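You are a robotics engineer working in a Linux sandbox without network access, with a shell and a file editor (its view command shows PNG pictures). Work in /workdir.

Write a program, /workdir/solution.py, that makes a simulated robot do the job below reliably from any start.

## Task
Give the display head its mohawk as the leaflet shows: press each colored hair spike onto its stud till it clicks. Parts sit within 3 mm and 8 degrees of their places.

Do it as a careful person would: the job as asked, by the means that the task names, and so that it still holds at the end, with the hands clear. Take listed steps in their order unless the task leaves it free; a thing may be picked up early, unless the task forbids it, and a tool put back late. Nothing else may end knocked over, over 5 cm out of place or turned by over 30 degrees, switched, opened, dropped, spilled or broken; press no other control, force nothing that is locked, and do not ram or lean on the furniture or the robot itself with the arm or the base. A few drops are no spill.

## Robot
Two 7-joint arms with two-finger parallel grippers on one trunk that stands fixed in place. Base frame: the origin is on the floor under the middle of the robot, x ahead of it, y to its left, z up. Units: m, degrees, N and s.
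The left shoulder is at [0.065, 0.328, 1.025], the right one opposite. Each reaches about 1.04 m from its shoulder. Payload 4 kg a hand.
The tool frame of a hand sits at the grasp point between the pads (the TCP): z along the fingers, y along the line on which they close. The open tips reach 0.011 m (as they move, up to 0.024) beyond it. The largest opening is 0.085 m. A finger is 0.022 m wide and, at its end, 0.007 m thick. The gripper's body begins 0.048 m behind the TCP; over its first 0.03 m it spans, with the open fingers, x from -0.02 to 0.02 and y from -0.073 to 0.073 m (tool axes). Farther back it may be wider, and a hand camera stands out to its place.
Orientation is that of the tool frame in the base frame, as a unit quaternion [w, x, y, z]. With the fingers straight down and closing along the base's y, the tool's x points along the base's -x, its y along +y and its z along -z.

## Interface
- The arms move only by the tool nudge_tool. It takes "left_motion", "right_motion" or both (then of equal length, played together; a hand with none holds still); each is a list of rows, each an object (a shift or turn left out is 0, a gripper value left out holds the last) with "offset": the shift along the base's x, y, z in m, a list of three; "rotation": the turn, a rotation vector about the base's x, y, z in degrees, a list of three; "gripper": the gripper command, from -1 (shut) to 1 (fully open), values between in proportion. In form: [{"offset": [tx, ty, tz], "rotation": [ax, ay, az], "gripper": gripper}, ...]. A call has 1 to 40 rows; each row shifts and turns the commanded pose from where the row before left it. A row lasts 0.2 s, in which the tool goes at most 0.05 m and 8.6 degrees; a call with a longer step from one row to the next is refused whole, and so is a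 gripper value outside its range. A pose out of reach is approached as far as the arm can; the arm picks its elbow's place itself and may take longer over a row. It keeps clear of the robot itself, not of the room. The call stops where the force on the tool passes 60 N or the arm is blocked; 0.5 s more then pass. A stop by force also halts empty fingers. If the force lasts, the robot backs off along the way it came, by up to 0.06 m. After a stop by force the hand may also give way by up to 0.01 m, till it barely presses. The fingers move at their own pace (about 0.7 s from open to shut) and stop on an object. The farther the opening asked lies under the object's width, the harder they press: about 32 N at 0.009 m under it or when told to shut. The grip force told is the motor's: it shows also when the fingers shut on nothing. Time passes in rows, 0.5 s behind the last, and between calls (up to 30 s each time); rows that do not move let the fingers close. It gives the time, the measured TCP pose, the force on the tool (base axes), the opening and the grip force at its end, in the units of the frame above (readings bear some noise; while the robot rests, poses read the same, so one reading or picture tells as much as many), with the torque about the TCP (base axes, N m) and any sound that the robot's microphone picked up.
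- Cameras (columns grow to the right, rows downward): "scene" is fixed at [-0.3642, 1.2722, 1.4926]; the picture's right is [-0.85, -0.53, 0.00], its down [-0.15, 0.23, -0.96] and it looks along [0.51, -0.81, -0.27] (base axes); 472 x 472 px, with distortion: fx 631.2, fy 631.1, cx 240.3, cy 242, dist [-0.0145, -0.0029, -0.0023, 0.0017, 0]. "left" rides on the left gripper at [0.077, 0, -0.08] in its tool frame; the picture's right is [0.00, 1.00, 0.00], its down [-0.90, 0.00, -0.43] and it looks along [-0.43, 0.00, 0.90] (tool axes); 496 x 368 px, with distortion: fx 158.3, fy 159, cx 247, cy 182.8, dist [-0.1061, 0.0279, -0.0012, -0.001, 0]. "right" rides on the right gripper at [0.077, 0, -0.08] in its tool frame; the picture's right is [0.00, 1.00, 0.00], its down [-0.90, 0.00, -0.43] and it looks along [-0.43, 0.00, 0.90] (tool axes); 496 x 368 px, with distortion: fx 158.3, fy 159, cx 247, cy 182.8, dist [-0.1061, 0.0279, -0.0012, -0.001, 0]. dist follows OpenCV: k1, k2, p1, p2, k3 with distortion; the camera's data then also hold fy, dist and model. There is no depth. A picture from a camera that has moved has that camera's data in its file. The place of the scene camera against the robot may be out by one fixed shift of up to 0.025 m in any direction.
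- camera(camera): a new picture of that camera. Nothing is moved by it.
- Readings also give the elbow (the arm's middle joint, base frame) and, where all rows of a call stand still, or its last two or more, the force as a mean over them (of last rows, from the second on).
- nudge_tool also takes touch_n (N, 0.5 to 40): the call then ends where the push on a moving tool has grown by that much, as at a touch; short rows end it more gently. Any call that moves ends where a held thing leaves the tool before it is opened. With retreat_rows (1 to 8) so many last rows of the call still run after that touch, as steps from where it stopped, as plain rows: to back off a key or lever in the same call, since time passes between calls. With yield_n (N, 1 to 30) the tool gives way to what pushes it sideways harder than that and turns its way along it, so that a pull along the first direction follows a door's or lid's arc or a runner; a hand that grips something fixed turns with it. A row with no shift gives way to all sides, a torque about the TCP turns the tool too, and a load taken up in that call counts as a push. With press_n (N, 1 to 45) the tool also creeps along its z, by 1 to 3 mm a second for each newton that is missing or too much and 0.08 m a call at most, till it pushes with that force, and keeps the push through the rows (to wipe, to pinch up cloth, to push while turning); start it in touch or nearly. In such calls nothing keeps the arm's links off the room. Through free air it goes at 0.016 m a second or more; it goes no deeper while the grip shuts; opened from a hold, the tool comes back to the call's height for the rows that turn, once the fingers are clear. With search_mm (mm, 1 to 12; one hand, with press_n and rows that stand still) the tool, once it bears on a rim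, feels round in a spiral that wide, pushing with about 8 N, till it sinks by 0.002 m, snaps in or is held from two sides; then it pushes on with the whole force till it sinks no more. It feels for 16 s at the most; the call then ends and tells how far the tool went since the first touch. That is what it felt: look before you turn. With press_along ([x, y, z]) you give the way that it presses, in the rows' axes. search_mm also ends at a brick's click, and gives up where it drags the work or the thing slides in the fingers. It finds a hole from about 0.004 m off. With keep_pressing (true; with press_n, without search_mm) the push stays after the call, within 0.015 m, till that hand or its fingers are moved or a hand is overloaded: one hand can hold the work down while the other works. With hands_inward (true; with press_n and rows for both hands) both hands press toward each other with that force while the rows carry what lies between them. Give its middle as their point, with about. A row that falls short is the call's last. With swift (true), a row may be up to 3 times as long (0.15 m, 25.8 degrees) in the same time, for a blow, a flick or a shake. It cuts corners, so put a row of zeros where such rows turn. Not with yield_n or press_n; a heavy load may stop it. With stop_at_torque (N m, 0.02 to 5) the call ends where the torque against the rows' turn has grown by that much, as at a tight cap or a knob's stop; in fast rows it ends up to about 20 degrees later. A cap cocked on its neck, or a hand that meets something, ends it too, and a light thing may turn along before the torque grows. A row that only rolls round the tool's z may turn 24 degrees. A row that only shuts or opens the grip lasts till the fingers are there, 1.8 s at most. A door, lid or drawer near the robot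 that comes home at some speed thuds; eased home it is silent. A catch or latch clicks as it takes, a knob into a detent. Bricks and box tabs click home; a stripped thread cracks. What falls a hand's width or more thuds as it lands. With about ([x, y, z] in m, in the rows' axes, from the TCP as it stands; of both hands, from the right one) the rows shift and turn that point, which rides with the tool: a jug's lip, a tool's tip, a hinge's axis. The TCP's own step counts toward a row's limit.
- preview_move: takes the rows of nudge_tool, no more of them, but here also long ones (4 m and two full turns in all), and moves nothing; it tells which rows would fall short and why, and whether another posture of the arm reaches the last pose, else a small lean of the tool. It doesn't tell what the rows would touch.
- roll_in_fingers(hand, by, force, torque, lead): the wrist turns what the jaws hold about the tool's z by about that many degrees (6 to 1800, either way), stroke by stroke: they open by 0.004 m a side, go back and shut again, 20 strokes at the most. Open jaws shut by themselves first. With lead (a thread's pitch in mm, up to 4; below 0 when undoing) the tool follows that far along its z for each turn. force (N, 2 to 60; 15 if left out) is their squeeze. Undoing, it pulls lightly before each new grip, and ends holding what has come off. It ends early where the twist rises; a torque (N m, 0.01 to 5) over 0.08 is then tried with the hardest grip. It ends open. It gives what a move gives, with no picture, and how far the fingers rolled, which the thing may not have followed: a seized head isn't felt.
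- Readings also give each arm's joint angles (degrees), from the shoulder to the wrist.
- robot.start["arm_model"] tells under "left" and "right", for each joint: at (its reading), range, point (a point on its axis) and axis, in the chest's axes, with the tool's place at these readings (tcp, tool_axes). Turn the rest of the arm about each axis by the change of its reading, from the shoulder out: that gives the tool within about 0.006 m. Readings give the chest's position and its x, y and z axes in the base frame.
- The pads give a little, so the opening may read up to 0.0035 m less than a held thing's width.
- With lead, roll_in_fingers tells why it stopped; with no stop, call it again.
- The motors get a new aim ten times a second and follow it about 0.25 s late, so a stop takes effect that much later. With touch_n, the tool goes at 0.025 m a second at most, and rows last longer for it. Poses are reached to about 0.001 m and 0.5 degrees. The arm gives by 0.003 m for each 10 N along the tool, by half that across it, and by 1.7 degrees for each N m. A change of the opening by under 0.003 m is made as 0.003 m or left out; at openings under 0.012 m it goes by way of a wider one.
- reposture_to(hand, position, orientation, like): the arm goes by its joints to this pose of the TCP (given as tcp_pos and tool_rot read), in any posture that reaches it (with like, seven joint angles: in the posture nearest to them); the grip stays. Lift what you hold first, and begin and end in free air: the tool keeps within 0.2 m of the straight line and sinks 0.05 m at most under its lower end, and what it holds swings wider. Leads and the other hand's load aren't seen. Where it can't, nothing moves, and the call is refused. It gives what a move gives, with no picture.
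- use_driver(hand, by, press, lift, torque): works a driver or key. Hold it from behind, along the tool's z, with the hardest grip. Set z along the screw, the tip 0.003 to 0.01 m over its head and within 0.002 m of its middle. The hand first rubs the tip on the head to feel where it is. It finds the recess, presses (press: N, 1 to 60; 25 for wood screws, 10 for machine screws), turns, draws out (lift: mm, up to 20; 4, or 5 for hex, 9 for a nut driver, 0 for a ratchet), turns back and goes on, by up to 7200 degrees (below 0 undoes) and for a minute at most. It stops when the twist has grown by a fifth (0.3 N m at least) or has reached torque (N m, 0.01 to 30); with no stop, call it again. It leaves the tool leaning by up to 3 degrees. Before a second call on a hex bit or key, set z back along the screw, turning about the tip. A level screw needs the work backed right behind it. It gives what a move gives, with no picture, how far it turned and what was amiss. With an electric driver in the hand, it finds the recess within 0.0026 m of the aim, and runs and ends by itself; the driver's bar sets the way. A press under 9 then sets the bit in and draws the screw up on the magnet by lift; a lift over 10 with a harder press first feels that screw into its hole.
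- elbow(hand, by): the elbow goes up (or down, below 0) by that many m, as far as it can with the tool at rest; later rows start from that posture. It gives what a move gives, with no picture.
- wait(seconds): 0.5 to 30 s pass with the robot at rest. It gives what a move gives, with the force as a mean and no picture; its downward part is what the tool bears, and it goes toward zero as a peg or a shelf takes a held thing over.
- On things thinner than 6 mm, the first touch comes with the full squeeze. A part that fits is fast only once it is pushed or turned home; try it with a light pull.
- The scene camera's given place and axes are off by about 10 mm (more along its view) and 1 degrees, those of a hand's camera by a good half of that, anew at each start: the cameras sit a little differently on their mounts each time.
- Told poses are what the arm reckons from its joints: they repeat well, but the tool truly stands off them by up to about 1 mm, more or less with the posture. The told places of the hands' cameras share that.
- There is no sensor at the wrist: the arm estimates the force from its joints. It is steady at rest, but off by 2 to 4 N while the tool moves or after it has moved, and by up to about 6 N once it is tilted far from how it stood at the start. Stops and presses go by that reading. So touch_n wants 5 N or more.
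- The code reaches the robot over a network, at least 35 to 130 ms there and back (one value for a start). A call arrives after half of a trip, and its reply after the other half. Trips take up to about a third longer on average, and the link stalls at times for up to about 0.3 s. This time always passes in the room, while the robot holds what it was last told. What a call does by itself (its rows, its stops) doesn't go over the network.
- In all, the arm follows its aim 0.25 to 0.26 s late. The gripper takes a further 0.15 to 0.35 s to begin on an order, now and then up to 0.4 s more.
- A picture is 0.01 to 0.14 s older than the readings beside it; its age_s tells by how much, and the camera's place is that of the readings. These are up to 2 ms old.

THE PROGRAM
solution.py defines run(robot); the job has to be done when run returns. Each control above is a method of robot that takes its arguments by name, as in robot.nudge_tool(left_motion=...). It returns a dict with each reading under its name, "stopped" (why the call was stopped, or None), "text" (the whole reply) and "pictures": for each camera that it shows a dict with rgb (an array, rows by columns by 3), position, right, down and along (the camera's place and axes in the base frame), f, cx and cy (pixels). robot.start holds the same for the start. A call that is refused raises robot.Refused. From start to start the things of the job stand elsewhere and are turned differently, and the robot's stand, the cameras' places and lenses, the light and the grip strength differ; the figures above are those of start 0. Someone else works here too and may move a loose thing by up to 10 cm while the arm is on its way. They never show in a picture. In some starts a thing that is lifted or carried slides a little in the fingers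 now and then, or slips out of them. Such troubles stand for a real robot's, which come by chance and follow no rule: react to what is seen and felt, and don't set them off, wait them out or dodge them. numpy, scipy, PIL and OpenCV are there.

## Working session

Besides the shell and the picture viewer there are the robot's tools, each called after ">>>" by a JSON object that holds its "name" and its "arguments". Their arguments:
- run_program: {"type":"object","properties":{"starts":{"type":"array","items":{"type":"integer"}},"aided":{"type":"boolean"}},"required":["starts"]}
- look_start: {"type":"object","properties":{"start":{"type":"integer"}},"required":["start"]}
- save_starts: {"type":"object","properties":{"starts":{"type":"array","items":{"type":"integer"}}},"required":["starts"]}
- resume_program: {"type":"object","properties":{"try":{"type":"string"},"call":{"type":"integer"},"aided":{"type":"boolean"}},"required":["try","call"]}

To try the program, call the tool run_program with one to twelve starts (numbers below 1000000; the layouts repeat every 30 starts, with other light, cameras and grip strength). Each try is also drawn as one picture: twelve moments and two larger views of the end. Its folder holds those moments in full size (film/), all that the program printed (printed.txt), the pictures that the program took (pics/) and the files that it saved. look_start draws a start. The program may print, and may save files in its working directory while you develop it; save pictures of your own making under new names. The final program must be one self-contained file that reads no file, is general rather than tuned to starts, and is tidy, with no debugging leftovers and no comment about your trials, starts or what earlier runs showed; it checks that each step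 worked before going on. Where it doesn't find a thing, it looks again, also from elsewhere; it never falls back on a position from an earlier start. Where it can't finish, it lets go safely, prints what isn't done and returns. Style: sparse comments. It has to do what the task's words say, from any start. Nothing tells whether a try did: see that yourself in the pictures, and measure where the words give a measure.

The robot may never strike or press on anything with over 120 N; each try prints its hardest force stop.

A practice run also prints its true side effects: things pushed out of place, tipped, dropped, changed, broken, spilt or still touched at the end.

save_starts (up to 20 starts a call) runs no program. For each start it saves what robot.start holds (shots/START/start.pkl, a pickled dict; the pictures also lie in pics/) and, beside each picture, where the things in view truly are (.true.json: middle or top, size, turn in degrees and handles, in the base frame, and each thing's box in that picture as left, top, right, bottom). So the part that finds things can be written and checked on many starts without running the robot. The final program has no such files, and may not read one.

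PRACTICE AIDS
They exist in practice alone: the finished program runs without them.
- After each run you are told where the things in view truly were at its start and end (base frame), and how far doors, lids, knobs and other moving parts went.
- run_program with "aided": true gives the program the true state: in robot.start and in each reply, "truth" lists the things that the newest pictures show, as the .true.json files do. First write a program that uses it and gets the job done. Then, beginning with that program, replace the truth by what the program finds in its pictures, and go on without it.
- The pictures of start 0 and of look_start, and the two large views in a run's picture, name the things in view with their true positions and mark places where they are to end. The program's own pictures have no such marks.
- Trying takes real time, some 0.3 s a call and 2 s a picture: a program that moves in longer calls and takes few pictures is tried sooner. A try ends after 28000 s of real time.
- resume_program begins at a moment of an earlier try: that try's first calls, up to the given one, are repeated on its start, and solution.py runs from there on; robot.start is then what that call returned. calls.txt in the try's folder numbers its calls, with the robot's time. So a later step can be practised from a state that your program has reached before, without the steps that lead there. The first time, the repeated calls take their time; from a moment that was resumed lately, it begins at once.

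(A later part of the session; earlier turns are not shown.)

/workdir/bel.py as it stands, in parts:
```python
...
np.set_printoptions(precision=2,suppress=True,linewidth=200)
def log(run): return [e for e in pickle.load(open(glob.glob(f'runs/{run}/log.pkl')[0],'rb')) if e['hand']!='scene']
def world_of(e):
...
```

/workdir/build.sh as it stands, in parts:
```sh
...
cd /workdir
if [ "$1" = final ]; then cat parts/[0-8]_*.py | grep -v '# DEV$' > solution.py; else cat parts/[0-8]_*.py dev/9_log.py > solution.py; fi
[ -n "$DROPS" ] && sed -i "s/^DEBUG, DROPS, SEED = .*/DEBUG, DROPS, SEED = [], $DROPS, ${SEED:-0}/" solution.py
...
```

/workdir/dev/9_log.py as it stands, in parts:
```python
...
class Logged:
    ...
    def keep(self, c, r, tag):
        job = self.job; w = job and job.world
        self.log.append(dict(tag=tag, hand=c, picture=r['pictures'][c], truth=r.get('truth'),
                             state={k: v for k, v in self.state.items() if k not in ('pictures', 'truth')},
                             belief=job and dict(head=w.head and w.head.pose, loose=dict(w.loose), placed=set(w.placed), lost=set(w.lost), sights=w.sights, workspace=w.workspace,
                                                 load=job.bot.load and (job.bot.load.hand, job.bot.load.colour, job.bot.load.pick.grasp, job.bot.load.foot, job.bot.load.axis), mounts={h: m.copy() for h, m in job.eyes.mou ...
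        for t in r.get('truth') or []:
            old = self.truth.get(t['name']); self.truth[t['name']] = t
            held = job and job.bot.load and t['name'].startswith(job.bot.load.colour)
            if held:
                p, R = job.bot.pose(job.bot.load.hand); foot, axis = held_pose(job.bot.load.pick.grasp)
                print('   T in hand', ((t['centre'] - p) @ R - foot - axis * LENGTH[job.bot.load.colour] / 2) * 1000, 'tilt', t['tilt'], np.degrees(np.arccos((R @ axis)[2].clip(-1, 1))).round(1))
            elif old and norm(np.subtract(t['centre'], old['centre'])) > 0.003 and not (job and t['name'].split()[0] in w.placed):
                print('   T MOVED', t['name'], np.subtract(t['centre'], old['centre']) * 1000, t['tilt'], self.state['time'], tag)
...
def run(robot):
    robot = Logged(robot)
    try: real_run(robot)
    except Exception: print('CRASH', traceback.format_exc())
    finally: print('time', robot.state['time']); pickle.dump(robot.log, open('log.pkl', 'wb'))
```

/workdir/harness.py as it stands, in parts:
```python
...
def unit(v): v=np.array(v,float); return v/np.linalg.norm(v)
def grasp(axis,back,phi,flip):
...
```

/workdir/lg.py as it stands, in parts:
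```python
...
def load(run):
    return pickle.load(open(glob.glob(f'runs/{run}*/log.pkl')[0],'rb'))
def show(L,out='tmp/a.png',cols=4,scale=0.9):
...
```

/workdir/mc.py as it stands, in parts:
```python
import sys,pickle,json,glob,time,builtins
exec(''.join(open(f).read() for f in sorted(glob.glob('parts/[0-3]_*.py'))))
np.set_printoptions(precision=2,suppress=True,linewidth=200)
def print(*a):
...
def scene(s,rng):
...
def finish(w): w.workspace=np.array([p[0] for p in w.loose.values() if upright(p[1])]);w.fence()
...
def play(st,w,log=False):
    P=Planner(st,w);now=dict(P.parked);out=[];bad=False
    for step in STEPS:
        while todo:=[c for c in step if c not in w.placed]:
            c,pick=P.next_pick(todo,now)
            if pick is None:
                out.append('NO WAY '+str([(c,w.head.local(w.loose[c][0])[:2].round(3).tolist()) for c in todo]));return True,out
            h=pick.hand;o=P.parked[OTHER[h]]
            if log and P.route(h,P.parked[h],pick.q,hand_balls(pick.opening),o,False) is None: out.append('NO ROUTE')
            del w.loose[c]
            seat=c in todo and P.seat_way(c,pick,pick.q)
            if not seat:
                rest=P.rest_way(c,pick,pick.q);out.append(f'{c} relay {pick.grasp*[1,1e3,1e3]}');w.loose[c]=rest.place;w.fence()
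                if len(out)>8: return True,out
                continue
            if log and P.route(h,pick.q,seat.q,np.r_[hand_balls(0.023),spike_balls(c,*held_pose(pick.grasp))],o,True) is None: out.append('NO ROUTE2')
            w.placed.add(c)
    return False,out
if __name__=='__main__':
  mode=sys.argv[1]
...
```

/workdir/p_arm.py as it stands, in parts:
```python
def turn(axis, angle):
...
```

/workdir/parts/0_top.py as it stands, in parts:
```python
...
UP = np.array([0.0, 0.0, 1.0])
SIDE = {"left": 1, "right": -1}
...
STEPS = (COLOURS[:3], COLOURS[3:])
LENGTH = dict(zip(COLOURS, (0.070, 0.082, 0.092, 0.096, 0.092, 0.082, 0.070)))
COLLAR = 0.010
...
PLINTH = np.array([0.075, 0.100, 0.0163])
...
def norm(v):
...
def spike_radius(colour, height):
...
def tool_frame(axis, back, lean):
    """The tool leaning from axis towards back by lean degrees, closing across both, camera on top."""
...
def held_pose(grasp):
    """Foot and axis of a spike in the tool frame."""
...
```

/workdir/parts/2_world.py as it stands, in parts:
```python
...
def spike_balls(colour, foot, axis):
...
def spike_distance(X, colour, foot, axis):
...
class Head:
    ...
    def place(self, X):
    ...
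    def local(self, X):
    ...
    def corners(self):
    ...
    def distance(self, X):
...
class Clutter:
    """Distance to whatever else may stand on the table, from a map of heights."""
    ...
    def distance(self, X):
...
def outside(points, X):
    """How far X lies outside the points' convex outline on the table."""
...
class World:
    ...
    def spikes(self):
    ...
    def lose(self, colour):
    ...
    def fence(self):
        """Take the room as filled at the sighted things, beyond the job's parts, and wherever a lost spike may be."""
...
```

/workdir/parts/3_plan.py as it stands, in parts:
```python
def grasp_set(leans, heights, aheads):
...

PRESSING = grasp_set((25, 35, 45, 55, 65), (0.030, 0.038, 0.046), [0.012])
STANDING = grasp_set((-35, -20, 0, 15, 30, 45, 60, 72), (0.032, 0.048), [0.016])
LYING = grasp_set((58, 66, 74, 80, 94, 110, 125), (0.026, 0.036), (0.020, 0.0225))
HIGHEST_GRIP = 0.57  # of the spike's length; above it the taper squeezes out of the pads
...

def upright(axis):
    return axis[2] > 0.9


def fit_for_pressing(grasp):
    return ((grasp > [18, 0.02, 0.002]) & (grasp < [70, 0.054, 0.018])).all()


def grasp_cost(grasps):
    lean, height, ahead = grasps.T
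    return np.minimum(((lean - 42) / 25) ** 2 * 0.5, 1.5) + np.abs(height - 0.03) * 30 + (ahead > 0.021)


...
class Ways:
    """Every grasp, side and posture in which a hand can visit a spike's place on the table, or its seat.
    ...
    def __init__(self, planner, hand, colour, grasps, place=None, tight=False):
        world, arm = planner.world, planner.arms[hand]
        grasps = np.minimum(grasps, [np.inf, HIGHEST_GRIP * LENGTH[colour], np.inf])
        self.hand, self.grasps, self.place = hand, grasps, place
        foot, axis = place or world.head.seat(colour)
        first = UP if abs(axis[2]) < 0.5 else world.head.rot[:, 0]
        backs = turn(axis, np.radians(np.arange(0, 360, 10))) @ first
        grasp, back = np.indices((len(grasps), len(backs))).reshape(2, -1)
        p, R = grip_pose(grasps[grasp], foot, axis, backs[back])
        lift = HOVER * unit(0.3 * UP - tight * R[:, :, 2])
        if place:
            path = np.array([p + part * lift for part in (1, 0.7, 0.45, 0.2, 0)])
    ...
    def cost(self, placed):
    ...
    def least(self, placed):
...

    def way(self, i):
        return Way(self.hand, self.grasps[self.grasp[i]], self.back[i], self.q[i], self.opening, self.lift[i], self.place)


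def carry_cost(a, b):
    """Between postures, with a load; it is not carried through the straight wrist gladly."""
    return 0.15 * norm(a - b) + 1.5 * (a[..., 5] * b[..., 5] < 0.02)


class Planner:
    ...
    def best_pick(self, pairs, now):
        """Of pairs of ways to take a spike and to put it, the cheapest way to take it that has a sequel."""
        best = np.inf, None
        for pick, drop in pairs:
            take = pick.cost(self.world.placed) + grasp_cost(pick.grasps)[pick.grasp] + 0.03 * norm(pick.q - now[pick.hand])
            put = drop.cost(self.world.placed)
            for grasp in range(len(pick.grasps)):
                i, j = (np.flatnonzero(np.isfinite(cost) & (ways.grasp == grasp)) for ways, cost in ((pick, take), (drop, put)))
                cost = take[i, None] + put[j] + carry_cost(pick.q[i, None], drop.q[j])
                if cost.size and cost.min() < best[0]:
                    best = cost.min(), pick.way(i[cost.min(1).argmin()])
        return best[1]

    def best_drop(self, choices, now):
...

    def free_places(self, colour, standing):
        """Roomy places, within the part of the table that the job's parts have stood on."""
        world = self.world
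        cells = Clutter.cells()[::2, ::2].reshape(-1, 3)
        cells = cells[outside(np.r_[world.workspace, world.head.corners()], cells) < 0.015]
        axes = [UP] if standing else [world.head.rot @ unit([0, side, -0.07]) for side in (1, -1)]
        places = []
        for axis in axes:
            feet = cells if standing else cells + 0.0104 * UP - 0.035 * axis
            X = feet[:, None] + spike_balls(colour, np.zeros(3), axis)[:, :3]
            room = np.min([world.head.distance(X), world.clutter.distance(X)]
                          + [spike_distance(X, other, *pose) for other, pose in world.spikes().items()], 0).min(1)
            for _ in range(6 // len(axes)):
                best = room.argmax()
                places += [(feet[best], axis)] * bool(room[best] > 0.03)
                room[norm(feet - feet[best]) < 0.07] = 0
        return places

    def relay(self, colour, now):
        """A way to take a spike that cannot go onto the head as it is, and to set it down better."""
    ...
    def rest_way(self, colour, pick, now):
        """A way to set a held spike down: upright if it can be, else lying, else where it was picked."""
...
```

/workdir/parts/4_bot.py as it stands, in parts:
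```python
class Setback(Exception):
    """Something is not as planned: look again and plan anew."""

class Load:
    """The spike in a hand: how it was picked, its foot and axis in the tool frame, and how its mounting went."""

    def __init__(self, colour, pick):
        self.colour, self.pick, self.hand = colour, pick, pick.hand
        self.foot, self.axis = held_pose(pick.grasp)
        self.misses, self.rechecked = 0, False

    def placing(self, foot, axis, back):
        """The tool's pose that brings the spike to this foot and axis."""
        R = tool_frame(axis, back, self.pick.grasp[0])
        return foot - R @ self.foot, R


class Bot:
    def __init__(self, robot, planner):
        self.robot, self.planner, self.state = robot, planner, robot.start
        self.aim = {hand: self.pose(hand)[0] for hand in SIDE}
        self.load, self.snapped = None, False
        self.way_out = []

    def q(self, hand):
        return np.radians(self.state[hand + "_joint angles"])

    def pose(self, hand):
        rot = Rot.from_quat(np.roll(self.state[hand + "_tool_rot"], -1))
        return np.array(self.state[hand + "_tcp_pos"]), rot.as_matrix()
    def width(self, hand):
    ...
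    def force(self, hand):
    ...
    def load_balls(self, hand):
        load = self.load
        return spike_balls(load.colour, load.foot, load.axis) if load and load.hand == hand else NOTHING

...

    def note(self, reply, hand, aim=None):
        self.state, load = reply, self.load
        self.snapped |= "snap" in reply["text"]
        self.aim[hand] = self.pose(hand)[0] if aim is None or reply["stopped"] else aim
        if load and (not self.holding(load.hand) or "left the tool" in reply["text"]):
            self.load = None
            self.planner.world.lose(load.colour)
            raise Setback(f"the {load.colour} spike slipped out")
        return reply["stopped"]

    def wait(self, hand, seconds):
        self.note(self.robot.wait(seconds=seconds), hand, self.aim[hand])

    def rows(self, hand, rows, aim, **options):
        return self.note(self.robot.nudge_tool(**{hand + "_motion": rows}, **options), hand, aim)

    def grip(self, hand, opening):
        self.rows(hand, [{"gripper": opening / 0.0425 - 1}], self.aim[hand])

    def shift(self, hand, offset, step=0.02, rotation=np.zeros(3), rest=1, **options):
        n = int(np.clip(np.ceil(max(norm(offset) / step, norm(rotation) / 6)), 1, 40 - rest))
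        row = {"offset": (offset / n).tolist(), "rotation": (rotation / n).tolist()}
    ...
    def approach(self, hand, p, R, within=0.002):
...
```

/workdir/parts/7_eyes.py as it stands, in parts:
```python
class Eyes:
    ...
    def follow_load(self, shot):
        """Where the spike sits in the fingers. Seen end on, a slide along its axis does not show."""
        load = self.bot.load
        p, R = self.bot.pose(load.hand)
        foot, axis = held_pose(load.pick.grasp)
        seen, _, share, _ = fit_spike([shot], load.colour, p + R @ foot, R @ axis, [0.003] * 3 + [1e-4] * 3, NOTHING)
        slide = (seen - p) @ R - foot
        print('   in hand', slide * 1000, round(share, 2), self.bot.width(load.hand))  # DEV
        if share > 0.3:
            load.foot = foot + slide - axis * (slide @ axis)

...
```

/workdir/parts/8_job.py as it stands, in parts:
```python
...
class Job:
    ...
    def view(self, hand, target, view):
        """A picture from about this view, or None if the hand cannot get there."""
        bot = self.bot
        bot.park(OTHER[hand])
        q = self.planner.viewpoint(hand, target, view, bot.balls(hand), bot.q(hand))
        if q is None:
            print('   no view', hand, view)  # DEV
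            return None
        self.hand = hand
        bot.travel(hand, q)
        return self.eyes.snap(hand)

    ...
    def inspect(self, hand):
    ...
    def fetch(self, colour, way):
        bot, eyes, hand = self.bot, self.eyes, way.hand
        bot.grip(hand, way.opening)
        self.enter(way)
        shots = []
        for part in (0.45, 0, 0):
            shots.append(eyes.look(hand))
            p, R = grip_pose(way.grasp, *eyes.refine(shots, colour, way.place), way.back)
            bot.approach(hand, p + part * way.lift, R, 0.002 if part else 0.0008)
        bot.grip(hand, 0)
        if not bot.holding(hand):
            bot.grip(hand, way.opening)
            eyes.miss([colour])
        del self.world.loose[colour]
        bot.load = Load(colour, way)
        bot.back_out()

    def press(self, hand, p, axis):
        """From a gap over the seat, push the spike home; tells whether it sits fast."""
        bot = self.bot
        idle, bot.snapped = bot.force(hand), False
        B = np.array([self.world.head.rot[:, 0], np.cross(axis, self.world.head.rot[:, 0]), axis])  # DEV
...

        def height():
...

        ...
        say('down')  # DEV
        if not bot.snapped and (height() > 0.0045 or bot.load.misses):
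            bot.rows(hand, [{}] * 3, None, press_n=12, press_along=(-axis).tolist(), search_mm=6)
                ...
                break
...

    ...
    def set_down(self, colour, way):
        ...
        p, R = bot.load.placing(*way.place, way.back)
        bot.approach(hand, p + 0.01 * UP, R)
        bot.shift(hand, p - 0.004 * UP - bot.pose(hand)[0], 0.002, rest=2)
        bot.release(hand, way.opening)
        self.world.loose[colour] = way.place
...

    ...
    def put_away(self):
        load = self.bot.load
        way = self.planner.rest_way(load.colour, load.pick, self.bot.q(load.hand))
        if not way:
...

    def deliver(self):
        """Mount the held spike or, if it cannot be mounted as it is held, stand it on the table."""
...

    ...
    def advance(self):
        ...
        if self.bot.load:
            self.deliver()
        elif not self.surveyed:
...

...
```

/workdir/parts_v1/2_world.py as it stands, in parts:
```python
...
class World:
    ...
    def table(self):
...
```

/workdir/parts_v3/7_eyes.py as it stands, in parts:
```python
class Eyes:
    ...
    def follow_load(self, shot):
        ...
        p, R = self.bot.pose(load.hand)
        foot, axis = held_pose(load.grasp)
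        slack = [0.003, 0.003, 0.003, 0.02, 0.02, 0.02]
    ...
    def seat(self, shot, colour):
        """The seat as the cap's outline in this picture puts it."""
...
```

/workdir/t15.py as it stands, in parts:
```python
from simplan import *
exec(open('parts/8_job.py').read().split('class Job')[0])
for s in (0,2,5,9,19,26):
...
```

```bash
cd /workdir && cat > mcl.py <<'EOF'
import sys
src=open('mc.py').read();exec(src[:src.index("if __name__")])
def lying_case(k):
    rng=np.random.default_rng(k);st,w=scene(k%30,rng);finish(w)
    order=list(rng.permutation(STEPS[0]))+list(rng.permutation(STEPS[1]));n=rng.integers(7);c=str(order[n])
    for o in order[:n]: del w.loose[o];w.placed.add(str(o))
    home=w.loose.pop(c)[0];H=w.head
    for _ in range(5000):
        mid=home+[*rng.normal(0,.05,2),0] if k%2 else H.place([*rng.uniform([-.16,-.2],[.16,.2]),0])
        a=rng.uniform(0,7);axis=unit([np.cos(a),np.sin(a),-.07]);l=H.local(mid)
        on=(abs(l[:2])<PLINTH[:2]-.004).all()
        foot=mid+(.0104+on*PLINTH[2])*UP-(COLLAR+.36*(LENGTH[c]-COLLAR))*axis
        b=spike_balls(c,foot,axis);X=H.local(b[:,:3])
        if X[:,0].max()>w.leaf-.012 or l[0]<-.19 or abs(l[1])>.27: continue
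        if (w.head.distance(b[:,:3])-b[:,3]).min()<-.003: continue
        if w.loose and min((spike_distance(b[:,:3],o,*p)-b[:,3]).min() for o,p in w.loose.items())<0: continue
        break
    w.loose[c]=foot,axis;w.fence()
    return st,w,c,on
def recover(st,w,c):
    P=Planner(st,w);now=dict(P.parked);out=[]
    for _ in range(5):
        if upright(w.loose[c][1]): return 'ok',out
        o,pick=c,P.relay(c,now)
        if not pick and hasattr(P,'make_room'): o,pick=P.make_room(c,now)
        if not pick:
            picks=[Ways(P,h,c,LYING,w.loose[c],t) for h in SIDE for t in (False,True)]
            return ('NODROP' if any(np.isfinite(p.cost(w.placed)).any() for p in picks) else 'BLOCKED' if any(np.isfinite(p.base).any() for p in picks) else 'NOWAY'),out
        del w.loose[o];rest=P.rest_way(o,pick,pick.q);out.append((o,*(pick.grasp*[1,1e3,1e3]).round().tolist(),pick.opening));w.loose[o]=rest.place;w.fence()
    return 'LOOP',out
if __name__=='__main__':
  for k in eval(sys.argv[1]):
    t0=time.time();st,w,c,on=lying_case(k);f,a=w.loose[c]
    print(k,c,(w.head.local(f+.035*a)[:2]*1000).round(),(a@w.head.rot)[:2],'plinth'*bool(on),'leaf %.0f'%(w.leaf*1000),*recover(st,w,c),round(time.time()-t0))
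EOF
export OMP_NUM_THREADS=1; (timeout 560 python mcl.py "range(0,80,2)" > tmp/mc_a.txt 2>&1 &) ; timeout 560 python mcl.py "range(1,80,2)" > tmp/mc_b.txt 2>&1; cat tmp/mc_a.txt tmp/mc_b.txt | cut -c1-190
```

```text
0 orange [ -3. -65.] [-0.58  0.81] plinth leaf 200 NOWAY [] 2
2 purple [ 53. -54.] [ 0.16 -0.98] plinth leaf 118 NOWAY [] 2
4 orange [92. 31.] [0.22 0.97]  leaf 201 NOWAY [] 2
6 purple [ 111. -146.] [0.89 0.45]  leaf 188 ok [('purple', 94.0, 26.0, 20.0, 0.04), ('purple', 66.0, 26.0, 22.0, 0.04)] 8
8 red [-18. -62.] [0.99 0.12] plinth leaf 196 NOWAY [] 2
10 purple [   8. -157.] [-0.49  0.87]  leaf 239 LOOP [('purple', 110.0, 36.0, 20.0, 0.04), ('purple', 110.0, 26.0, 20.0, 0.04), ('purple', 110.0, 26.0, 20.0, 0.04), ('purple', 110.0, 26.0, 2
12 orange [-146.   86.] [0.3  0.95]  leaf 153 ok [('orange', 58.0, 36.0, 20.0, 0.04)] 5
14 green [  57. -175.] [0.77 0.64]  leaf 147 BLOCKED [] 2
16 yellow [ 105. -130.] [-0.63 -0.77]  leaf 183 ok [('yellow', 58.0, 26.0, 20.0, 0.04)] 3
18 blue [ 23. -37.] [0.97 0.23] plinth leaf 132 NOWAY [] 2
20 red [  24. -117.] [ 0.98 -0.19]  leaf 183 NOWAY [] 2
22 blue [33. 57.] [ 0.64 -0.77] plinth leaf 148 NOWAY [] 2
24 blue [ 34. -59.] [0.68 0.73] plinth leaf 122 NOWAY [] 2
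26 pink [150. 109.] [-0.9  -0.42]  leaf 193 NOWAY [] 2
28 pink [-18. 186.] [-0.66  0.75]  leaf 148 ok [('pink', 80.0, 26.0, 20.0, 0.031), ('pink', 58.0, 26.0, 20.0, 0.04)] 9
30 green [-25. -86.] [ 0.99 -0.09] plinth leaf 180 NOWAY [] 2
32 red [-145.   71.] [0.95 0.3 ]  leaf 113 NODROP [('red', 110.0, 26.0, 20.0, 0.04)] 6
34 pink [-154. -171.] [-0.61 -0.79]  leaf 154 ok [('pink', 66.0, 36.0, 20.0, 0.04)] 4
36 orange [  43. -157.] [-0.96 -0.27]  leaf 170 ok [('orange', 58.0, 36.0, 20.0, 0.04)] 3
38 orange [ 143. -141.] [-0.04  1.  ]  leaf 204 ok [('orange', 110.0, 26.0, 22.0, 0.031), ('orange', 80.0, 26.0, 20.0, 0.04), ('orange', 58.0, 26.0, 20.0, 0.04)] 11
40 red [35. -3.] [-0.75 -0.65] plinth leaf 228 NOWAY [] 2
42 purple [24. 72.] [0.9  0.43] plinth leaf 179 NOWAY [] 2
44 yellow [30. 57.] [-0.49 -0.87] plinth leaf 111 NOWAY [] 2
46 green [62. 59.] [ 0.23 -0.97] plinth leaf 200 NOWAY [] 2
48 purple [39. 30.] [0.97 0.23] plinth leaf 132 NOWAY [] 2
50 red [  84. -108.] [-0.91 -0.4 ]  leaf 209 ok [('red', 94.0, 36.0, 22.0, 0.04), ('red', 66.0, 36.0, 20.0, 0.04)] 7
52 orange [145.  15.] [-0.07 -0.99]  leaf 160 NOWAY [] 2
54 green [  94. -170.] [-0.21  0.98]  leaf 116 ok [('green', 110.0, 26.0, 22.0, 0.031), ('green', 58.0, 36.0, 20.0, 0.04)] 7
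56 green [ 14. 183.] [-0.17  0.98]  leaf 205 ok [('green', 58.0, 26.0, 22.0, 0.04)] 4
58 purple [-50. -52.] [0.99 0.1 ] plinth leaf 120 NOWAY [] 2
60 blue [ 134. -192.] [-0.17  0.98]  leaf 184 ok [('blue', 94.0, 26.0, 20.0, 0.031), ('blue', 66.0, 36.0, 20.0, 0.04)] 7
62 red [-103.  193.] [-0.71 -0.71]  leaf 135 ok [('red', 58.0, 36.0, 20.0, 0.04)] 3
64 orange [116.  57.] [-0.02  1.  ]  leaf 201 ok [('orange', 66.0, 26.0, 22.0, 0.031)] 3
66 pink [  -5. -181.] [ 0.92 -0.38]  leaf 207 ok [('pink', 94.0, 26.0, 20.0, 0.04), ('pink', 66.0, 26.0, 20.0, 0.04)] 10
68 pink [-25.  51.] [0.72 0.69] plinth leaf 204 NOWAY [] 2
70 purple [157. 177.] [0.95 0.31]  leaf 210 ok [('purple', 110.0, 26.0, 20.0, 0.04), ('purple', 58.0, 36.0, 20.0, 0.04)] 8
72 yellow [75. -5.] [-0.86  0.5 ] plinth leaf 182 NOWAY [] 2
74 red [ 14. -47.] [-0.27 -0.96] plinth leaf 150 NOWAY [] 2
76 green [119. -93.] [ 0.49 -0.87]  leaf 195 NOWAY [] 2
78 green [  48. -153.] [ 0.74 -0.67]  leaf 133 BLOCKED [] 2
1 green [-41. 201.] [ 0.84 -0.53]  leaf 131 NODROP [] 6
3 red [  -1. -204.] [-0.99 -0.15]  leaf 155 ok [('red', 58.0, 36.0, 22.0, 0.04)] 4
5 orange [112. 167.] [ 0.99 -0.07]  leaf 165 ok [('orange', 110.0, 26.0, 22.0, 0.031), ('orange', 80.0, 26.0, 20.0, 0.04), ('orange', 58.0, 36.0, 20.0, 0.04)] 11
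7 pink [-69.  32.] [0.89 0.45] plinth leaf 148 ok [('pink', 125.0, 26.0, 20.0, 0.031), ('pink', 58.0, 26.0, 20.0, 0.04)] 9
9 purple [  -3. -209.] [ 1.   -0.03]  leaf 174 ok [('purple', 110.0, 36.0, 20.0, 0.04), ('purple', 94.0, 36.0, 22.0, 0.04), ('purple', 66.0, 26.0, 22.0, 0.04)] 8
11 pink [-102.  -66.] [-0.62  0.78]  leaf 136 ok [('pink', 58.0, 36.0, 20.0, 0.031)] 4
13 pink [ 156. -249.] [-0.63 -0.78]  leaf 203 NOWAY [] 2
15 blue [-38. 201.] [ 0.27 -0.96]  leaf 140 ok [('blue', 125.0, 26.0, 20.0, 0.04), ('blue', 58.0, 26.0, 20.0, 0.04)] 10
17 blue [-140.   32.] [-0.99 -0.12]  leaf 149 ok [('blue', 58.0, 26.0, 20.0, 0.04)] 5
19 red [ 71. -41.] [-0.82  0.57] plinth leaf 196 NOWAY [] 2
21 orange [-55. 258.] [ 0.38 -0.92]  leaf 182 ok [('orange', 94.0, 26.0, 20.0, 0.04), ('orange', 66.0, 36.0, 22.0, 0.04)] 10
23 green [-108.  228.] [-0.63 -0.77]  leaf 169 ok [('green', 58.0, 36.0, 20.0, 0.04)] 5
25 orange [ 94. 204.] [0.89 0.46]  leaf 171 ok [('orange', 110.0, 26.0, 20.0, 0.04), ('orange', 58.0, 26.0, 22.0, 0.04)] 10
27 pink [-20. -82.] [0.91 0.4 ] plinth leaf 189 ok [('pink', 125.0, 26.0, 22.0, 0.031), ('pink', 58.0, 36.0, 22.0, 0.031)] 8
29 yellow [  6. 246.] [0.94 0.34]  leaf 108 ok [('yellow', 80.0, 26.0, 20.0, 0.04), ('yellow', 58.0, 36.0, 20.0, 0.04)] 10
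31 orange [ 76. 185.] [-0.48  0.87]  leaf 150 ok [('orange', 58.0, 26.0, 20.0, 0.031)] 4
33 red [  13. -273.] [0.27 0.96]  leaf 172 ok [('red', 66.0, 26.0, 20.0, 0.04)] 4
35 orange [ 71. 249.] [-0.44 -0.9 ]  leaf 142 ok [('orange', 94.0, 26.0, 22.0, 0.04), ('orange', 80.0, 26.0, 20.0, 0.04), ('orange', 58.0, 36.0, 20.0, 0.04)] 14
37 blue [-113.  155.] [ 0.63 -0.77]  leaf 152 ok [('blue', 125.0, 26.0, 20.0, 0.04), ('blue', 66.0, 36.0, 22.0, 0.031)] 10
39 green [111.  80.] [-0.1   0.99]  leaf 155 ok [('green', 58.0, 36.0, 20.0, 0.04)] 3
41 yellow [ 52. 220.] [ 0.95 -0.3 ]  leaf 178 ok [('yellow', 110.0, 26.0, 20.0, 0.04), ('yellow', 74.0, 26.0, 20.0, 0.04), ('yellow', 66.0, 36.0, 20.0, 0.04)] 14
43 yellow [126. 200.] [-1.    0.03]  leaf 192 ok [('yellow', 66.0, 36.0, 20.0, 0.031)] 3
45 blue [-61. 176.] [0.85 0.52]  leaf 134 ok [('blue', 94.0, 26.0, 20.0, 0.04), ('blue', 58.0, 26.0, 20.0, 0.04)] 10
47 blue [-135.  121.] [-0.28  0.96]  leaf 143 ok [('blue', 58.0, 26.0, 20.0, 0.04)] 5
49 green [-133.  257.] [-0.68  0.73]  leaf 194 ok [('green', 58.0, 26.0, 20.0, 0.04)] 4
51 purple [  29. -222.] [ 0.04 -1.  ]  leaf 191 LOOP [('purple', 94.0, 26.0, 22.0, 0.04), ('purple', 94.0, 36.0, 20.0, 0.031), ('purple', 94.0, 36.0, 20.0, 0.031), ('purple', 94.0, 36.0, 20.
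53 orange [ 95. 253.] [ 0.76 -0.65]  leaf 135 LOOP [('orange', 125.0, 26.0, 20.0, 0.04), ('orange', 125.0, 26.0, 20.0, 0.04), ('orange', 125.0, 26.0, 20.0, 0.04), ('orange', 125.0, 26.0, 20.
55 orange [142. 261.] [-0.99  0.14]  leaf 205 ok [('orange', 66.0, 36.0, 20.0, 0.04)] 5
57 green [-44. 243.] [0.94 0.33]  leaf 188 ok [('green', 80.0, 36.0, 20.0, 0.04), ('green', 58.0, 26.0, 22.0, 0.04)] 10
59 blue [-187.   28.] [0.16 0.99]  leaf 134 ok [('blue', 58.0, 26.0, 20.0, 0.04)] 5
61 red [  54. -224.] [0. 1.]  leaf 124 LOOP [('red', 94.0, 26.0, 20.0, 0.04), ('red', 110.0, 36.0, 20.0, 0.04), ('red', 110.0, 36.0, 20.0, 0.04), ('red', 110.0, 36.0, 20.0, 0.04), ('red', 11
63 green [119. 180.] [ 0.81 -0.58]  leaf 178 LOOP [('green', 94.0, 26.0, 20.0, 0.04), ('green', 110.0, 26.0, 20.0, 0.04), ('green', 110.0, 26.0, 20.0, 0.04), ('green', 110.0, 26.0, 20.0, 0.0
65 yellow [ 41. 162.] [-0.84  0.53]  leaf 127 ok [('yellow', 58.0, 36.0, 20.0, 0.04)] 4
67 blue [-14.  64.] [-0.23 -0.97] plinth leaf 137 NOWAY [] 2
69 purple [  74. -246.] [0.49 0.87]  leaf 159 NODROP [('purple', 110.0, 26.0, 20.0, 0.04)] 4
71 pink [-109.  -75.] [0.5  0.86]  leaf 143 ok [('pink', 125.0, 26.0, 20.0, 0.04), ('pink', 66.0, 36.0, 20.0, 0.04)] 10
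73 blue [ 52. 198.] [-0.4  -0.91]  leaf 184 LOOP [('blue', 125.0, 26.0, 20.0, 0.04), ('blue', 125.0, 26.0, 20.0, 0.04), ('blue', 125.0, 26.0, 20.0, 0.04), ('blue', 125.0, 26.0, 20.0, 0.04), 
75 orange [ 42. 233.] [0.97 0.24]  leaf 116 ok [('orange', 110.0, 26.0, 20.0, 0.04), ('orange', 58.0, 26.0, 20.0, 0.04)] 10
77 red [  58. -205.] [1.   0.05]  leaf 146 LOOP [('red', 94.0, 36.0, 22.0, 0.04), ('red', 110.0, 26.0, 20.0, 0.04), ('red', 110.0, 26.0, 20.0, 0.04), ('red', 110.0, 26.0, 20.0, 0.04), ('red'
79 green [-151.  219.] [0.81 0.58]  leaf 221 ok [('green', 58.0, 26.0, 20.0, 0.04)] 4
```

```bash
cd /workdir && python - <<'EOF'
def sub(f, a, b, n=1):
    s=open(f).read(); assert s.count(a)>=1, (f,a); assert n==0 or s.count(a)==n, (f,a,s.count(a)); open(f,'w').write(s.replace(a,b))
def between(f, a, b, new):
    s=open(f).read(); i=s.index(a); j=s.index(b,i) if b else len(s); open(f,'w').write(s[:i]+new+s[j:])

f='parts/3_plan.py'
between(f, "PRESSING = grasp_set", "def upright", '''def pad_span(lean, ahead):
    """From where to where the pads cover a held spike's axis, counted from where the tool's z crosses it."""
    c, s = np.cos(np.radians(lean)), np.maximum(np.abs(np.sin(np.radians(lean))), 0.1)
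    end = np.minimum((PAD_TIP - ahead) / np.abs(c), PAD_HALF / s)
    return np.where(c > 0, -end, -PAD_HALF / s), np.where(c > 0, PAD_HALF / s, end)


def lying_set(leans, heights, depths):
    """Grasps with the pads at these heights of a lying spike, their lowest corner that deep under its axis."""
    lean, height, depth = grasp_set(leans, heights, depths).T
    ahead = PAD_TIP - (depth - PAD_HALF * np.abs(np.cos(np.radians(lean)))) / np.sin(np.radians(lean))
    return np.c_[lean, height - np.mean(pad_span(lean, ahead), 0), ahead]


def below_taper(colour, grasps):
    """Gripped higher than this, a spike squeezes out of the pads."""
    return np.minimum(grasps, [np.inf, 0.57 * LENGTH[colour], np.inf])


PAD_TIP, PAD_HALF = 0.024, 0.011
PRESSING = grasp_set((25, 35, 45, 55, 65), (0.030, 0.038, 0.046), [0.012])
STANDING = grasp_set((-35, -20, 0, 15, 30, 45, 60, 72), (0.032, 0.048), [0.016])
RAISING = lying_set((24, 34, 46, 58, 68), (0.026, 0.036), (0.0045, 0.007))
TURNING = lying_set((80, 94, 110, 125, 140, 155, 165), (0.014, 0.030), (0.0035, 0.0065))
HOVER, GAP, RETREAT, SPRING = 0.11, 0.015, 0.085, 0.035
ELBOW_ROOM = 0.13

# A way to take a spike also tells where it can rest if it does not go onto the head.
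Way = collections.namedtuple("Way", "hand grasp back q opening lift place rest")


''')
between(f, "def fit_for_pressing", "def grasp_cost", '''def fit_for_pressing(colour, grasp):
    return ((grasp > [18, 0.02, 0.002]) & (grasp < [70, 0.73 * LENGTH[colour], 0.018])).all()


''')
sub(f, " + np.abs(height - 0.03) * 30 + (ahead > 0.021)", " + np.abs(height - 0.03) * 30 + np.clip(ahead - 0.02, 0, 0.006) * 200")
sub(f, "        grasps = np.minimum(grasps, [np.inf, HIGHEST_GRIP * LENGTH[colour], np.inf])\n", "")
between(f, "    def way(self, i):", "def carry_cost", '''    def exist(self, placed):
        return np.isfinite(self.cost(placed)).any()

    def way(self, i, rest=None):
        return Way(self.hand, self.grasps[self.grasp[i]], self.back[i], self.q[i], self.opening, self.lift[i],
                   self.place, rest or self.place)


''')
sub(f, "pick.way(i[cost.min(1).argmin()])", "pick.way(i[cost.min(1).argmin()], drop.place)")
between(f, "    def free_places(self", None, '''    def roomy_places(self, colour, axis, count):
        """The roomiest places for a spike, within the part of the table that the job's parts have stood on."""
        world = self.world
        cells = Clutter.cells()[::2, ::2].reshape(-1, 3)
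        cells = cells[outside(np.r_[world.workspace, world.head.corners()], cells) < 0.015]
        feet = cells if upright(axis) else cells + 0.0104 * UP - 0.035 * axis
        X = feet[:, None] + spike_balls(colour, np.zeros(3), axis)[:, :3]
        room = np.min([world.head.distance(X), world.clutter.distance(X)]
                      + [spike_distance(X, other, *pose) for other, pose in world.spikes().items()
                         if other != colour or upright(pose[1])], 0).min(1)
        places = []
        while len(places) < count and room.max() > 0.03:
            places.append((feet[room.argmax()], axis))
            room[norm(feet - places[-1][0]) < 0.07] = 0
        return places

    def standing_places(self, colour):
        return self.roomy_places(colour, UP, 6)

    def lying_places(self, colour):
        """Places to lay a spike so that it can be stood up from there."""
        axes = turn(UP, self.world.head.pose[3] + np.radians([-100, -55, 0, 55, 100])) @ unit([-1, 0, -0.07])
        return [place for axis in axes for place in self.roomy_places(colour, axis, 3)
                if any(Ways(self, hand, colour, RAISING[-8::2], place).exist(self.world.placed) for hand in SIDE)]

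    def relay(self, colour, now, shunned=np.inf):
        """A way to take a spike that cannot go onto the head as it is, and to set it down better."""
        place = self.world.loose[colour]
        plans = [(RAISING, self.standing_places), (np.r_[RAISING, TURNING], self.lying_places)]
        if upright(place[1]):
            plans = [(below_taper(colour, STANDING), self.standing_places)]
        for grasps, places in plans:
            picks = [Ways(self, hand, colour, grasps, place, tight) for hand in SIDE for tight in (False, True)]
            picks = [pick for pick in picks if pick.exist(self.world.placed)]
            spots = [spot for spot in places(colour) if norm(spot[0] - shunned) > ELBOW_ROOM] if picks else []
            drops = [Ways(self, hand, colour, grasps, spot) for hand in {pick.hand for pick in picks} for spot in spots]
            way = self.best_pick([(pick, drop) for pick in picks for drop in drops if pick.hand == drop.hand], now)
            if way:
                return way
        return None

    def make_room(self, colour, now):
        """The nearest neighbour of a spike that can be moved away from it, and how."""
        foot, axis = self.world.loose[colour]
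        middle = foot + 0.03 * axis
        gaps = {other: norm(pose[0] - middle) for other, pose in self.world.loose.items() if other != colour}
        for other in sorted(gaps, key=gaps.get):
            way = gaps[other] < ELBOW_ROOM - 0.01 and self.relay(other, now, middle)
            if way:
                return other, way
        return None, None

    def next_pick(self, todo, now):
        """Which spike to take next, so that the others of this step can still follow, and how."""
        world = self.world
        grasps = {colour: below_taper(colour, PRESSING) for colour in todo}
        seats = {(colour, hand): Ways(self, hand, colour, grasps[colour]) for colour in todo for hand in SIDE}
        direct = {colour: [(Ways(self, hand, colour, grasps[colour], world.loose[colour], tight), seats[colour, hand])
                           for hand in SIDE for tight in (False, True) if upright(world.loose[colour][1])]
                  for colour in todo}

        @functools.cache
        def price(colour, placed):
            costs = [pick.least(placed) + seat.least(placed) + grasp_cost(pick.grasps) for pick, seat in direct[colour]]
            return np.min(costs + [np.minimum(seats[colour, hand].least(placed) + 10, 100) for hand in SIDE])

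        def total(order):
            return sum(price(colour, frozenset(world.placed.union(order[:i]))) for i, colour in enumerate(order))

        order = min(itertools.permutations(todo), key=total)
        print('   order', order, [round(float(price(c, frozenset(world.placed.union(order[:i])))), 2) for i, c in enumerate(order)])  # DEV
        for colour in order:
            way = self.best_pick(direct[colour], now) or self.relay(colour, now)
            if way:
                return colour, way
        return self.make_room(order[0], now)

    def seat_way(self, load, now):
        return (fit_for_pressing(load.colour, load.grasp)
                and self.best_drop([Ways(self, load.hand, load.colour, load.grasp[None])], now))

    def rest_way(self, load, now):
        """A way to set a held spike down: where it was meant to rest, else upright, lying, or where it was picked."""
        def best(spots):
            return self.best_drop([Ways(self, load.hand, load.colour, load.grasp[None], spot, tight)
                                   for spot in spots for tight in (False, True)], now)

        return (best([load.pick.rest]) or best(self.standing_places(load.colour))
                or best(self.lying_places(load.colour)) or best([load.pick.place]))
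''')

f='parts/4_bot.py'
between(f, "class Load:", "class Bot:", '''class Load:
    """The spike in a hand: how it was picked, how it sits in the fingers now, and how its mounting went."""

    def __init__(self, colour, pick, width):
        self.colour, self.pick, self.hand = colour, pick, pick.hand
        self.grasp, self.width, self.aside = pick.grasp, width, np.zeros(3)
        self.misses, self.rechecked, self.snapped = 0, False, False

    def pose(self):
        foot, axis = held_pose(self.grasp)
        return foot + self.aside, axis

    def slide_to(self, width):
        """A narrower grip tells how far up its taper the spike is held now."""
        lean, height, ahead = self.grasp
        heights = np.linspace(LENGTH[self.colour], 0.025, 20)
        held_at = np.interp(width / 2 + 0.0005, spike_radius(self.colour, heights), heights)
        self.grasp, self.width = np.array([lean, max(height, held_at - pad_span(lean, ahead)[0]), ahead]), width

    def placing(self, foot, axis, back):
        """The tool's pose that brings the spike to this foot and axis."""
        R = tool_frame(axis, back, self.grasp[0])
        return foot - R @ self.pose()[0], R


''')
sub(f, "        self.load, self.snapped = None, False\n        self.way_out = []\n", "        self.load, self.way_out = None, []\n")
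sub(f, "spike_balls(load.colour, load.foot, load.axis)", "spike_balls(load.colour, *load.pose())")
between(f, "    def note(self", "    def wait(self", '''    def note(self, reply, hand, aim=None):
        self.state, load = reply, self.load
        self.aim[hand] = self.pose(hand)[0] if aim is None or reply["stopped"] else aim
        if load:
            load.snapped |= "snap" in reply["text"]
            if not load.snapped and ("left the tool" in reply["text"] or self.width(load.hand) < load.width - 0.003):
                self.feel_slip(load)
        return reply["stopped"]

    def feel_slip(self, load):
        """A slipping spike may be gone, or the fingers may have caught it higher up."""
        self.state = self.robot.wait(seconds=1.5)
        if self.width(load.hand) > 0.002:
            load.slide_to(self.width(load.hand))
            raise Setback(f"the {load.colour} spike slid in the fingers")
        self.load = None
        self.planner.world.lose(load.colour)
        self.grip(load.hand, 0.025)
        raise Setback(f"the {load.colour} spike slipped out")

''')

f='parts/7_eyes.py'
sub(f, "held_pose(load.pick.grasp)", "held_pose(load.grasp)")
sub(f, "load.foot = foot + slide - axis * (slide @ axis)", "load.aside = slide - axis * (slide @ axis)")

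f='parts/8_job.py'
sub(f, "Load(colour, way)", "Load(colour, way, bot.width(hand))")
sub(f, """        bot = self.bot
        idle, bot.snapped = bot.force(hand), False
""", """        bot, load, idle = self.bot, self.bot.load, self.bot.force(hand)
""")
sub(f, "bot.snapped", "load.snapped", 0)
sub(f, "bot.load.misses)", "load.misses)")
sub(f, """        bot.approach(hand, p + 0.01 * UP, R)
        bot.shift(hand, p - 0.004 * UP - bot.pose(hand)[0], 0.002, rest=2)
""", """        bot.approach(hand, p + GAP * UP, R)
        bot.shift(hand, -2 * GAP * UP, 0.0015, touch_n=7)
        print('   touched down', (bot.pose(hand)[0] - p) * 1000, bot.force(hand))  # DEV
""")
sub(f, "self.planner.rest_way(load.colour, load.pick, self.bot.q(load.hand))", "self.planner.rest_way(load, self.bot.q(load.hand))")
between(f, "    def deliver(self", "        if way:", '''    def deliver(self, todo):
        """Mount the held spike or, if it is not due or cannot be mounted as it is held, set it on the table."""
        load = self.bot.load
        if not self.eyes.sure_of_head:
            self.inspect(load.hand)
        way = load.colour in todo and load.misses < 2 and self.planner.seat_way(load, self.bot.q(load.hand))
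''')
sub(f, "self.deliver()", "self.deliver(todo)")

f='dev/9_log.py'
sub(f, "job.bot.load.pick.grasp, job.bot.load.foot, job.bot.load.axis)", "job.bot.load.grasp, *job.bot.load.pose())")
sub(f, "held_pose(job.bot.load.pick.grasp)", "held_pose(job.bot.load.grasp)")
sub(f, "    finally: print('time', robot.state['time']); pickle.dump(robot.log, open('log.pkl', 'wb'))", """    finally:
        print('time', robot.state['time'], 'real', round(time.time() - t0), 'cpu', round(time.process_time()))
        for i in range(0, len(robot.log), 50): pickle.dump(robot.log[i:i + 50], open(f'log{i // 50}.pkl', 'wb'))""")
sub(f, "    robot = Logged(robot)\n", "    robot, t0 = Logged(robot), time.time()\n")
sub('bel.py', "[e for e in pickle.load(open(glob.glob(f'runs/{run}/log.pkl')[0],'rb')) if e['hand']!='scene']", "[e for f in sorted(glob.glob(f'runs/{run}/log*.pkl')) for e in pickle.load(open(f,'rb')) if e['hand']!='scene']")
sub('lg.py', "return pickle.load(open(glob.glob(f'runs/{run}*/log.pkl')[0],'rb'))", "return [e for f in sorted(glob.glob(f'runs/{run}/log*.pkl')) for e in pickle.load(open(f,'rb')) if e['hand']!='scene']")
sub('mc.py', "parts/[0-3]_", "parts/[0-4]_")
sub('mc.py', "P.seat_way(c,pick,pick.q)", "P.seat_way(Load(c,pick,.022),pick.q)")
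sub('mc.py', "P.rest_way(c,pick,pick.q)", "P.rest_way(Load(c,pick,.022),pick.q)")
sub('mcl.py', "P.rest_way(o,pick,pick.q)", "P.rest_way(Load(o,pick,.022),pick.q)")
sub('mcl.py', "Ways(P,h,c,LYING,", "Ways(P,h,c,np.r_[RAISING,TURNING],")
sub('mcl.py', "out.append((o,*(pick.grasp*[1,1e3,1e3]).round().tolist(),pick.opening))", "out.append('%s %d/%d/%.1f%s'%(o[0]*(o!=c),*(pick.grasp*[1,1e3,1e3]),'t'*(pick.opening<.035)))")
sub('mcl.py', "for _ in range(5):", "for _ in range(7):")
sub('mcl.py', "        if (w.head.distance(b[:,:3])", "        if (norm(X[:,:2])-b[:,3]).min()<.036: continue\n        if (w.head.distance(b[:,:3])")
EOF
./build.sh; python lint.py; export OMP_NUM_THREADS=1; (timeout 570 python mcl.py "range(0,80,2)" > tmp/mc_a.txt 2>&1 &) ; timeout 570 python mcl.py "range(1,80,2)" > tmp/mc_b.txt 2>&1; cat tmp/mc_a.txt tmp/mc_b.txt | cut -c1-150
```

```text
1623 solution.py
undefined set()
unused {'__getattr__', '_', 'INFO'}
long [(386, 126), (568, 128), (1078, 126), (1568, 155), (1585, 178), (1586, 214), (1592, 195), (1593, 130), (1594, 130), (1605, 153)]
0 orange [ -3. -65.] [-0.58  0.81] plinth leaf 200 NOWAY ['p 45/32/16.0'] 9
2 purple [ 53. -54.] [ 0.16 -0.98] plinth leaf 118 NOWAY [] 3
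4 orange [92. 31.] [0.22 0.97]  leaf 201 NOWAY [] 3
6 purple [ 111. -146.] [0.89 0.45]  leaf 188 ok [' 94/30/18.3', ' 68/34/20.9'] 10
8 red [-18. -62.] [0.99 0.12] plinth leaf 196 ok [' 155/35/39.3t', ' 58/30/22.6'] 8
10 purple [   8. -157.] [-0.49  0.87]  leaf 239 ok [' 94/14/21.3', ' 68/30/23.6'] 10
12 orange [-146.   86.] [0.3  0.95]  leaf 153 ok [' 58/30/22.6'] 6
14 green [  57. -175.] [0.77 0.64]  leaf 147 ok [' 94/14/21.3t', ' 68/34/20.9'] 10
16 yellow [ 105. -130.] [-0.63 -0.77]  leaf 183 ok [' 58/30/22.6'] 3
18 blue [  35. -121.] [-0.9  -0.42]  leaf 132 BLOCKED [] 3
20 red [  24. -117.] [ 0.98 -0.19]  leaf 183 NOWAY ['p 30/32/16.0'] 7
22 blue [33. 57.] [ 0.64 -0.77] plinth leaf 148 NODROP [] 5
24 blue [ 34. -59.] [0.68 0.73] plinth leaf 122 NODROP [] 6
26 pink [150. 109.] [-0.9  -0.42]  leaf 193 NOWAY ['y 45/32/16.0t'] 6
28 pink [-18. 186.] [-0.66  0.75]  leaf 148 ok [' 80/14/19.3', ' 68/34/20.9'] 13
30 green [-25. -86.] [ 0.99 -0.09] plinth leaf 180 ok [' 155/35/39.3t', ' 58/30/22.6'] 11
32 red [-145.   71.] [0.95 0.3 ]  leaf 113 ok [' 58/28/25.6t'] 2
34 pink [-154. -171.] [-0.61 -0.79]  leaf 154 ok [' 58/30/22.6'] 5
36 orange [  43. -157.] [-0.96 -0.27]  leaf 170 ok [' 58/30/22.6'] 5
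38 orange [ 143. -141.] [-0.04  1.  ]  leaf 204 ok [' 110/20/24.3t', ' 58/30/22.6'] 10
40 red [  80. -187.] [0.92 0.37]  leaf 228 ok [' 110/31/21.1', ' 68/34/20.9'] 12
42 purple [24. 72.] [0.9  0.43] plinth leaf 179 NOWAY ['y 45/32/16.0'] 9
44 yellow [ 36. -92.] [0.96 0.27] plinth leaf 111 NODROP [] 10
46 green [62. 59.] [ 0.23 -0.97] plinth leaf 200 ok [' 140/27/31.7t', ' 58/30/22.6'] 7
48 purple [-152.  -16.] [ 0.75 -0.66]  leaf 132 ok [' 58/18/25.6t'] 3
50 red [  84. -108.] [-0.91 -0.4 ]  leaf 209 ok [' 58/18/25.6t'] 3
52 orange [145.  15.] [-0.07 -0.99]  leaf 160 NODROP [] 6
54 green [  94. -170.] [-0.21  0.98]  leaf 116 ok [' 110/36/24.3', ' 68/34/20.9'] 10
56 green [ 14. 183.] [-0.17  0.98]  leaf 205 ok [' 58/30/22.6'] 4
58 purple [-50. -52.] [0.99 0.1 ] plinth leaf 120 NODROP [] 4
60 blue [ 134. -192.] [-0.17  0.98]  leaf 184 ok [' 94/30/21.3', ' 58/30/22.6'] 11
62 red [-103.  193.] [-0.71 -0.71]  leaf 135 ok [' 58/30/22.6'] 4
64 orange [116.  57.] [-0.02  1.  ]  leaf 201 ok [' 58/20/22.6t'] 3
66 pink [  -5. -181.] [ 0.92 -0.38]  leaf 207 ok [' 94/30/21.3', ' 68/30/23.6'] 13
68 pink [-25.  51.] [0.72 0.69] plinth leaf 204 NOWAY [] 3
70 purple [157. 177.] [0.95 0.31]  leaf 210 ok [' 110/31/21.1', ' 58/30/22.6'] 9
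72 yellow [ 59. -12.] [-0.42 -0.9 ] plinth leaf 182 NOWAY [] 3
74 red [ 99. -83.] [0.31 0.95]  leaf 150 ok [' 125/39/27.4t', ' 68/34/20.9'] 11
76 green [119. -93.] [ 0.49 -0.87]  leaf 195 NOWAY ['p 15/32/16.0'] 6
78 green [  48. -153.] [ 0.74 -0.67]  leaf 133 ok ['p 30/39/16.0', ' 94/30/21.3', ' 68/34/20.9'] 13
1 green [-41. 201.] [ 0.84 -0.53]  leaf 131 ok [' 110/15/21.1', ' 68/34/20.9'] 12
3 red [  -1. -204.] [-0.99 -0.15]  leaf 155 ok [' 58/30/22.6t'] 5
5 orange [112. 167.] [ 0.99 -0.07]  leaf 165 ok [' 110/20/24.3t', ' 58/30/22.6'] 8
7 pink [-69.  32.] [0.89 0.45] plinth leaf 148 ok [' 140/27/31.7t', ' 58/30/22.6'] 12
9 purple [  -3. -209.] [ 1.   -0.03]  leaf 174 ok [' 94/30/21.3', ' 68/20/23.6', ' 58/30/22.6'] 14
11 pink [-102.  -66.] [-0.62  0.78]  leaf 136 ok [' 58/30/22.6t'] 6
13 pink [ 156. -249.] [-0.63 -0.78]  leaf 203 ok [' 80/13/22.4', ' 58/30/22.6'] 11
15 blue [-38. 201.] [ 0.27 -0.96]  leaf 140 ok [' 110/31/21.1', ' 58/20/22.6'] 16
17 blue [-140.   32.] [-0.99 -0.12]  leaf 149 ok [' 58/30/22.6'] 5
19 red [ 122. -117.] [ 0.36 -0.93]  leaf 196 ok [' 80/14/19.3', ' 68/30/23.6'] 10
21 orange [-55. 258.] [ 0.38 -0.92]  leaf 182 ok [' 94/30/21.3', ' 68/30/23.6'] 14
23 green [-108.  228.] [-0.63 -0.77]  leaf 169 ok [' 58/30/22.6'] 5
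25 orange [ 94. 204.] [0.89 0.46]  leaf 171 ok [' 110/31/21.1', ' 58/20/22.6'] 12
27 pink [-20. -82.] [0.91 0.4 ] plinth leaf 189 ok [' 110/15/21.1t', ' 58/30/22.6'] 12
29 yellow [  6. 246.] [0.94 0.34]  leaf 108 ok [' 80/30/19.3', ' 58/30/22.6'] 14
31 orange [ 76. 185.] [-0.48  0.87]  leaf 150 ok [' 58/28/25.6'] 5
33 red [  13. -273.] [0.27 0.96]  leaf 172 ok [' 68/34/20.9'] 5
35 orange [ 71. 249.] [-0.44 -0.9 ]  leaf 142 ok [' 94/14/21.3', ' 68/34/20.9'] 10
37 blue [-113.  155.] [ 0.63 -0.77]  leaf 152 ok [' 94/14/21.3', ' 58/30/22.6'] 9
39 green [111.  80.] [-0.1   0.99]  leaf 155 ok [' 58/30/22.6'] 2
41 yellow [ 52. 220.] [ 0.95 -0.3 ]  leaf 178 ok [' 110/31/21.1', ' 58/30/22.6'] 15
43 yellow [126. 200.] [-1.    0.03]  leaf 192 ok [' 68/34/20.9t'] 4
45 blue [-61. 176.] [0.85 0.52]  leaf 134 ok [' 94/30/21.3', ' 58/30/22.6'] 15
47 blue [-135.  121.] [-0.28  0.96]  leaf 143 ok [' 58/30/22.6'] 6
49 green [-133.  257.] [-0.68  0.73]  leaf 194 ok [' 58/30/22.6'] 6
51 purple [  29. -222.] [ 0.04 -1.  ]  leaf 191 ok [' 80/30/19.3', ' 58/30/22.6'] 9
53 orange [ 95. 253.] [ 0.76 -0.65]  leaf 135 ok [' 94/30/21.3', ' 58/30/22.6t'] 10
55 orange [142. 261.] [-0.99  0.14]  leaf 205 ok [' 58/30/22.6'] 6
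57 green [-44. 243.] [0.94 0.33]  leaf 188 ok [' 80/30/19.3', ' 58/30/22.6'] 13
59 blue [-187.   28.] [0.16 0.99]  leaf 134 ok [' 58/30/22.6'] 6
61 red [  54. -224.] [0. 1.]  leaf 124 ok [' 80/30/19.3', ' 68/34/20.9'] 12
63 green [119. 180.] [ 0.81 -0.58]  leaf 178 ok [' 94/30/21.3', ' 58/30/22.6'] 9
65 yellow [ 41. 162.] [-0.84  0.53]  leaf 127 ok [' 58/30/22.6'] 5
67 blue [-22.  69.] [-0.91  0.42] plinth leaf 137 NOWAY [] 3
69 purple [  74. -246.] [0.49 0.87]  leaf 159 NODROP [] 4
71 pink [-109.  -75.] [0.5  0.86]  leaf 143 ok [' 94/14/21.3', ' 58/30/22.6'] 14
73 blue [ 52. 198.] [-0.4  -0.91]  leaf 184 ok [' 110/15/21.1', ' 58/30/22.6'] 8
75 orange [ 42. 233.] [0.97 0.24]  leaf 116 ok [' 110/31/21.1', ' 58/30/22.6'] 14
77 red [  58. -205.] [1.   0.05]  leaf 146 ok [' 94/30/21.3', ' 68/30/23.6t'] 7
79 green [-151.  219.] [0.81 0.58]  leaf 221 ok [' 58/30/22.6'] 4
```

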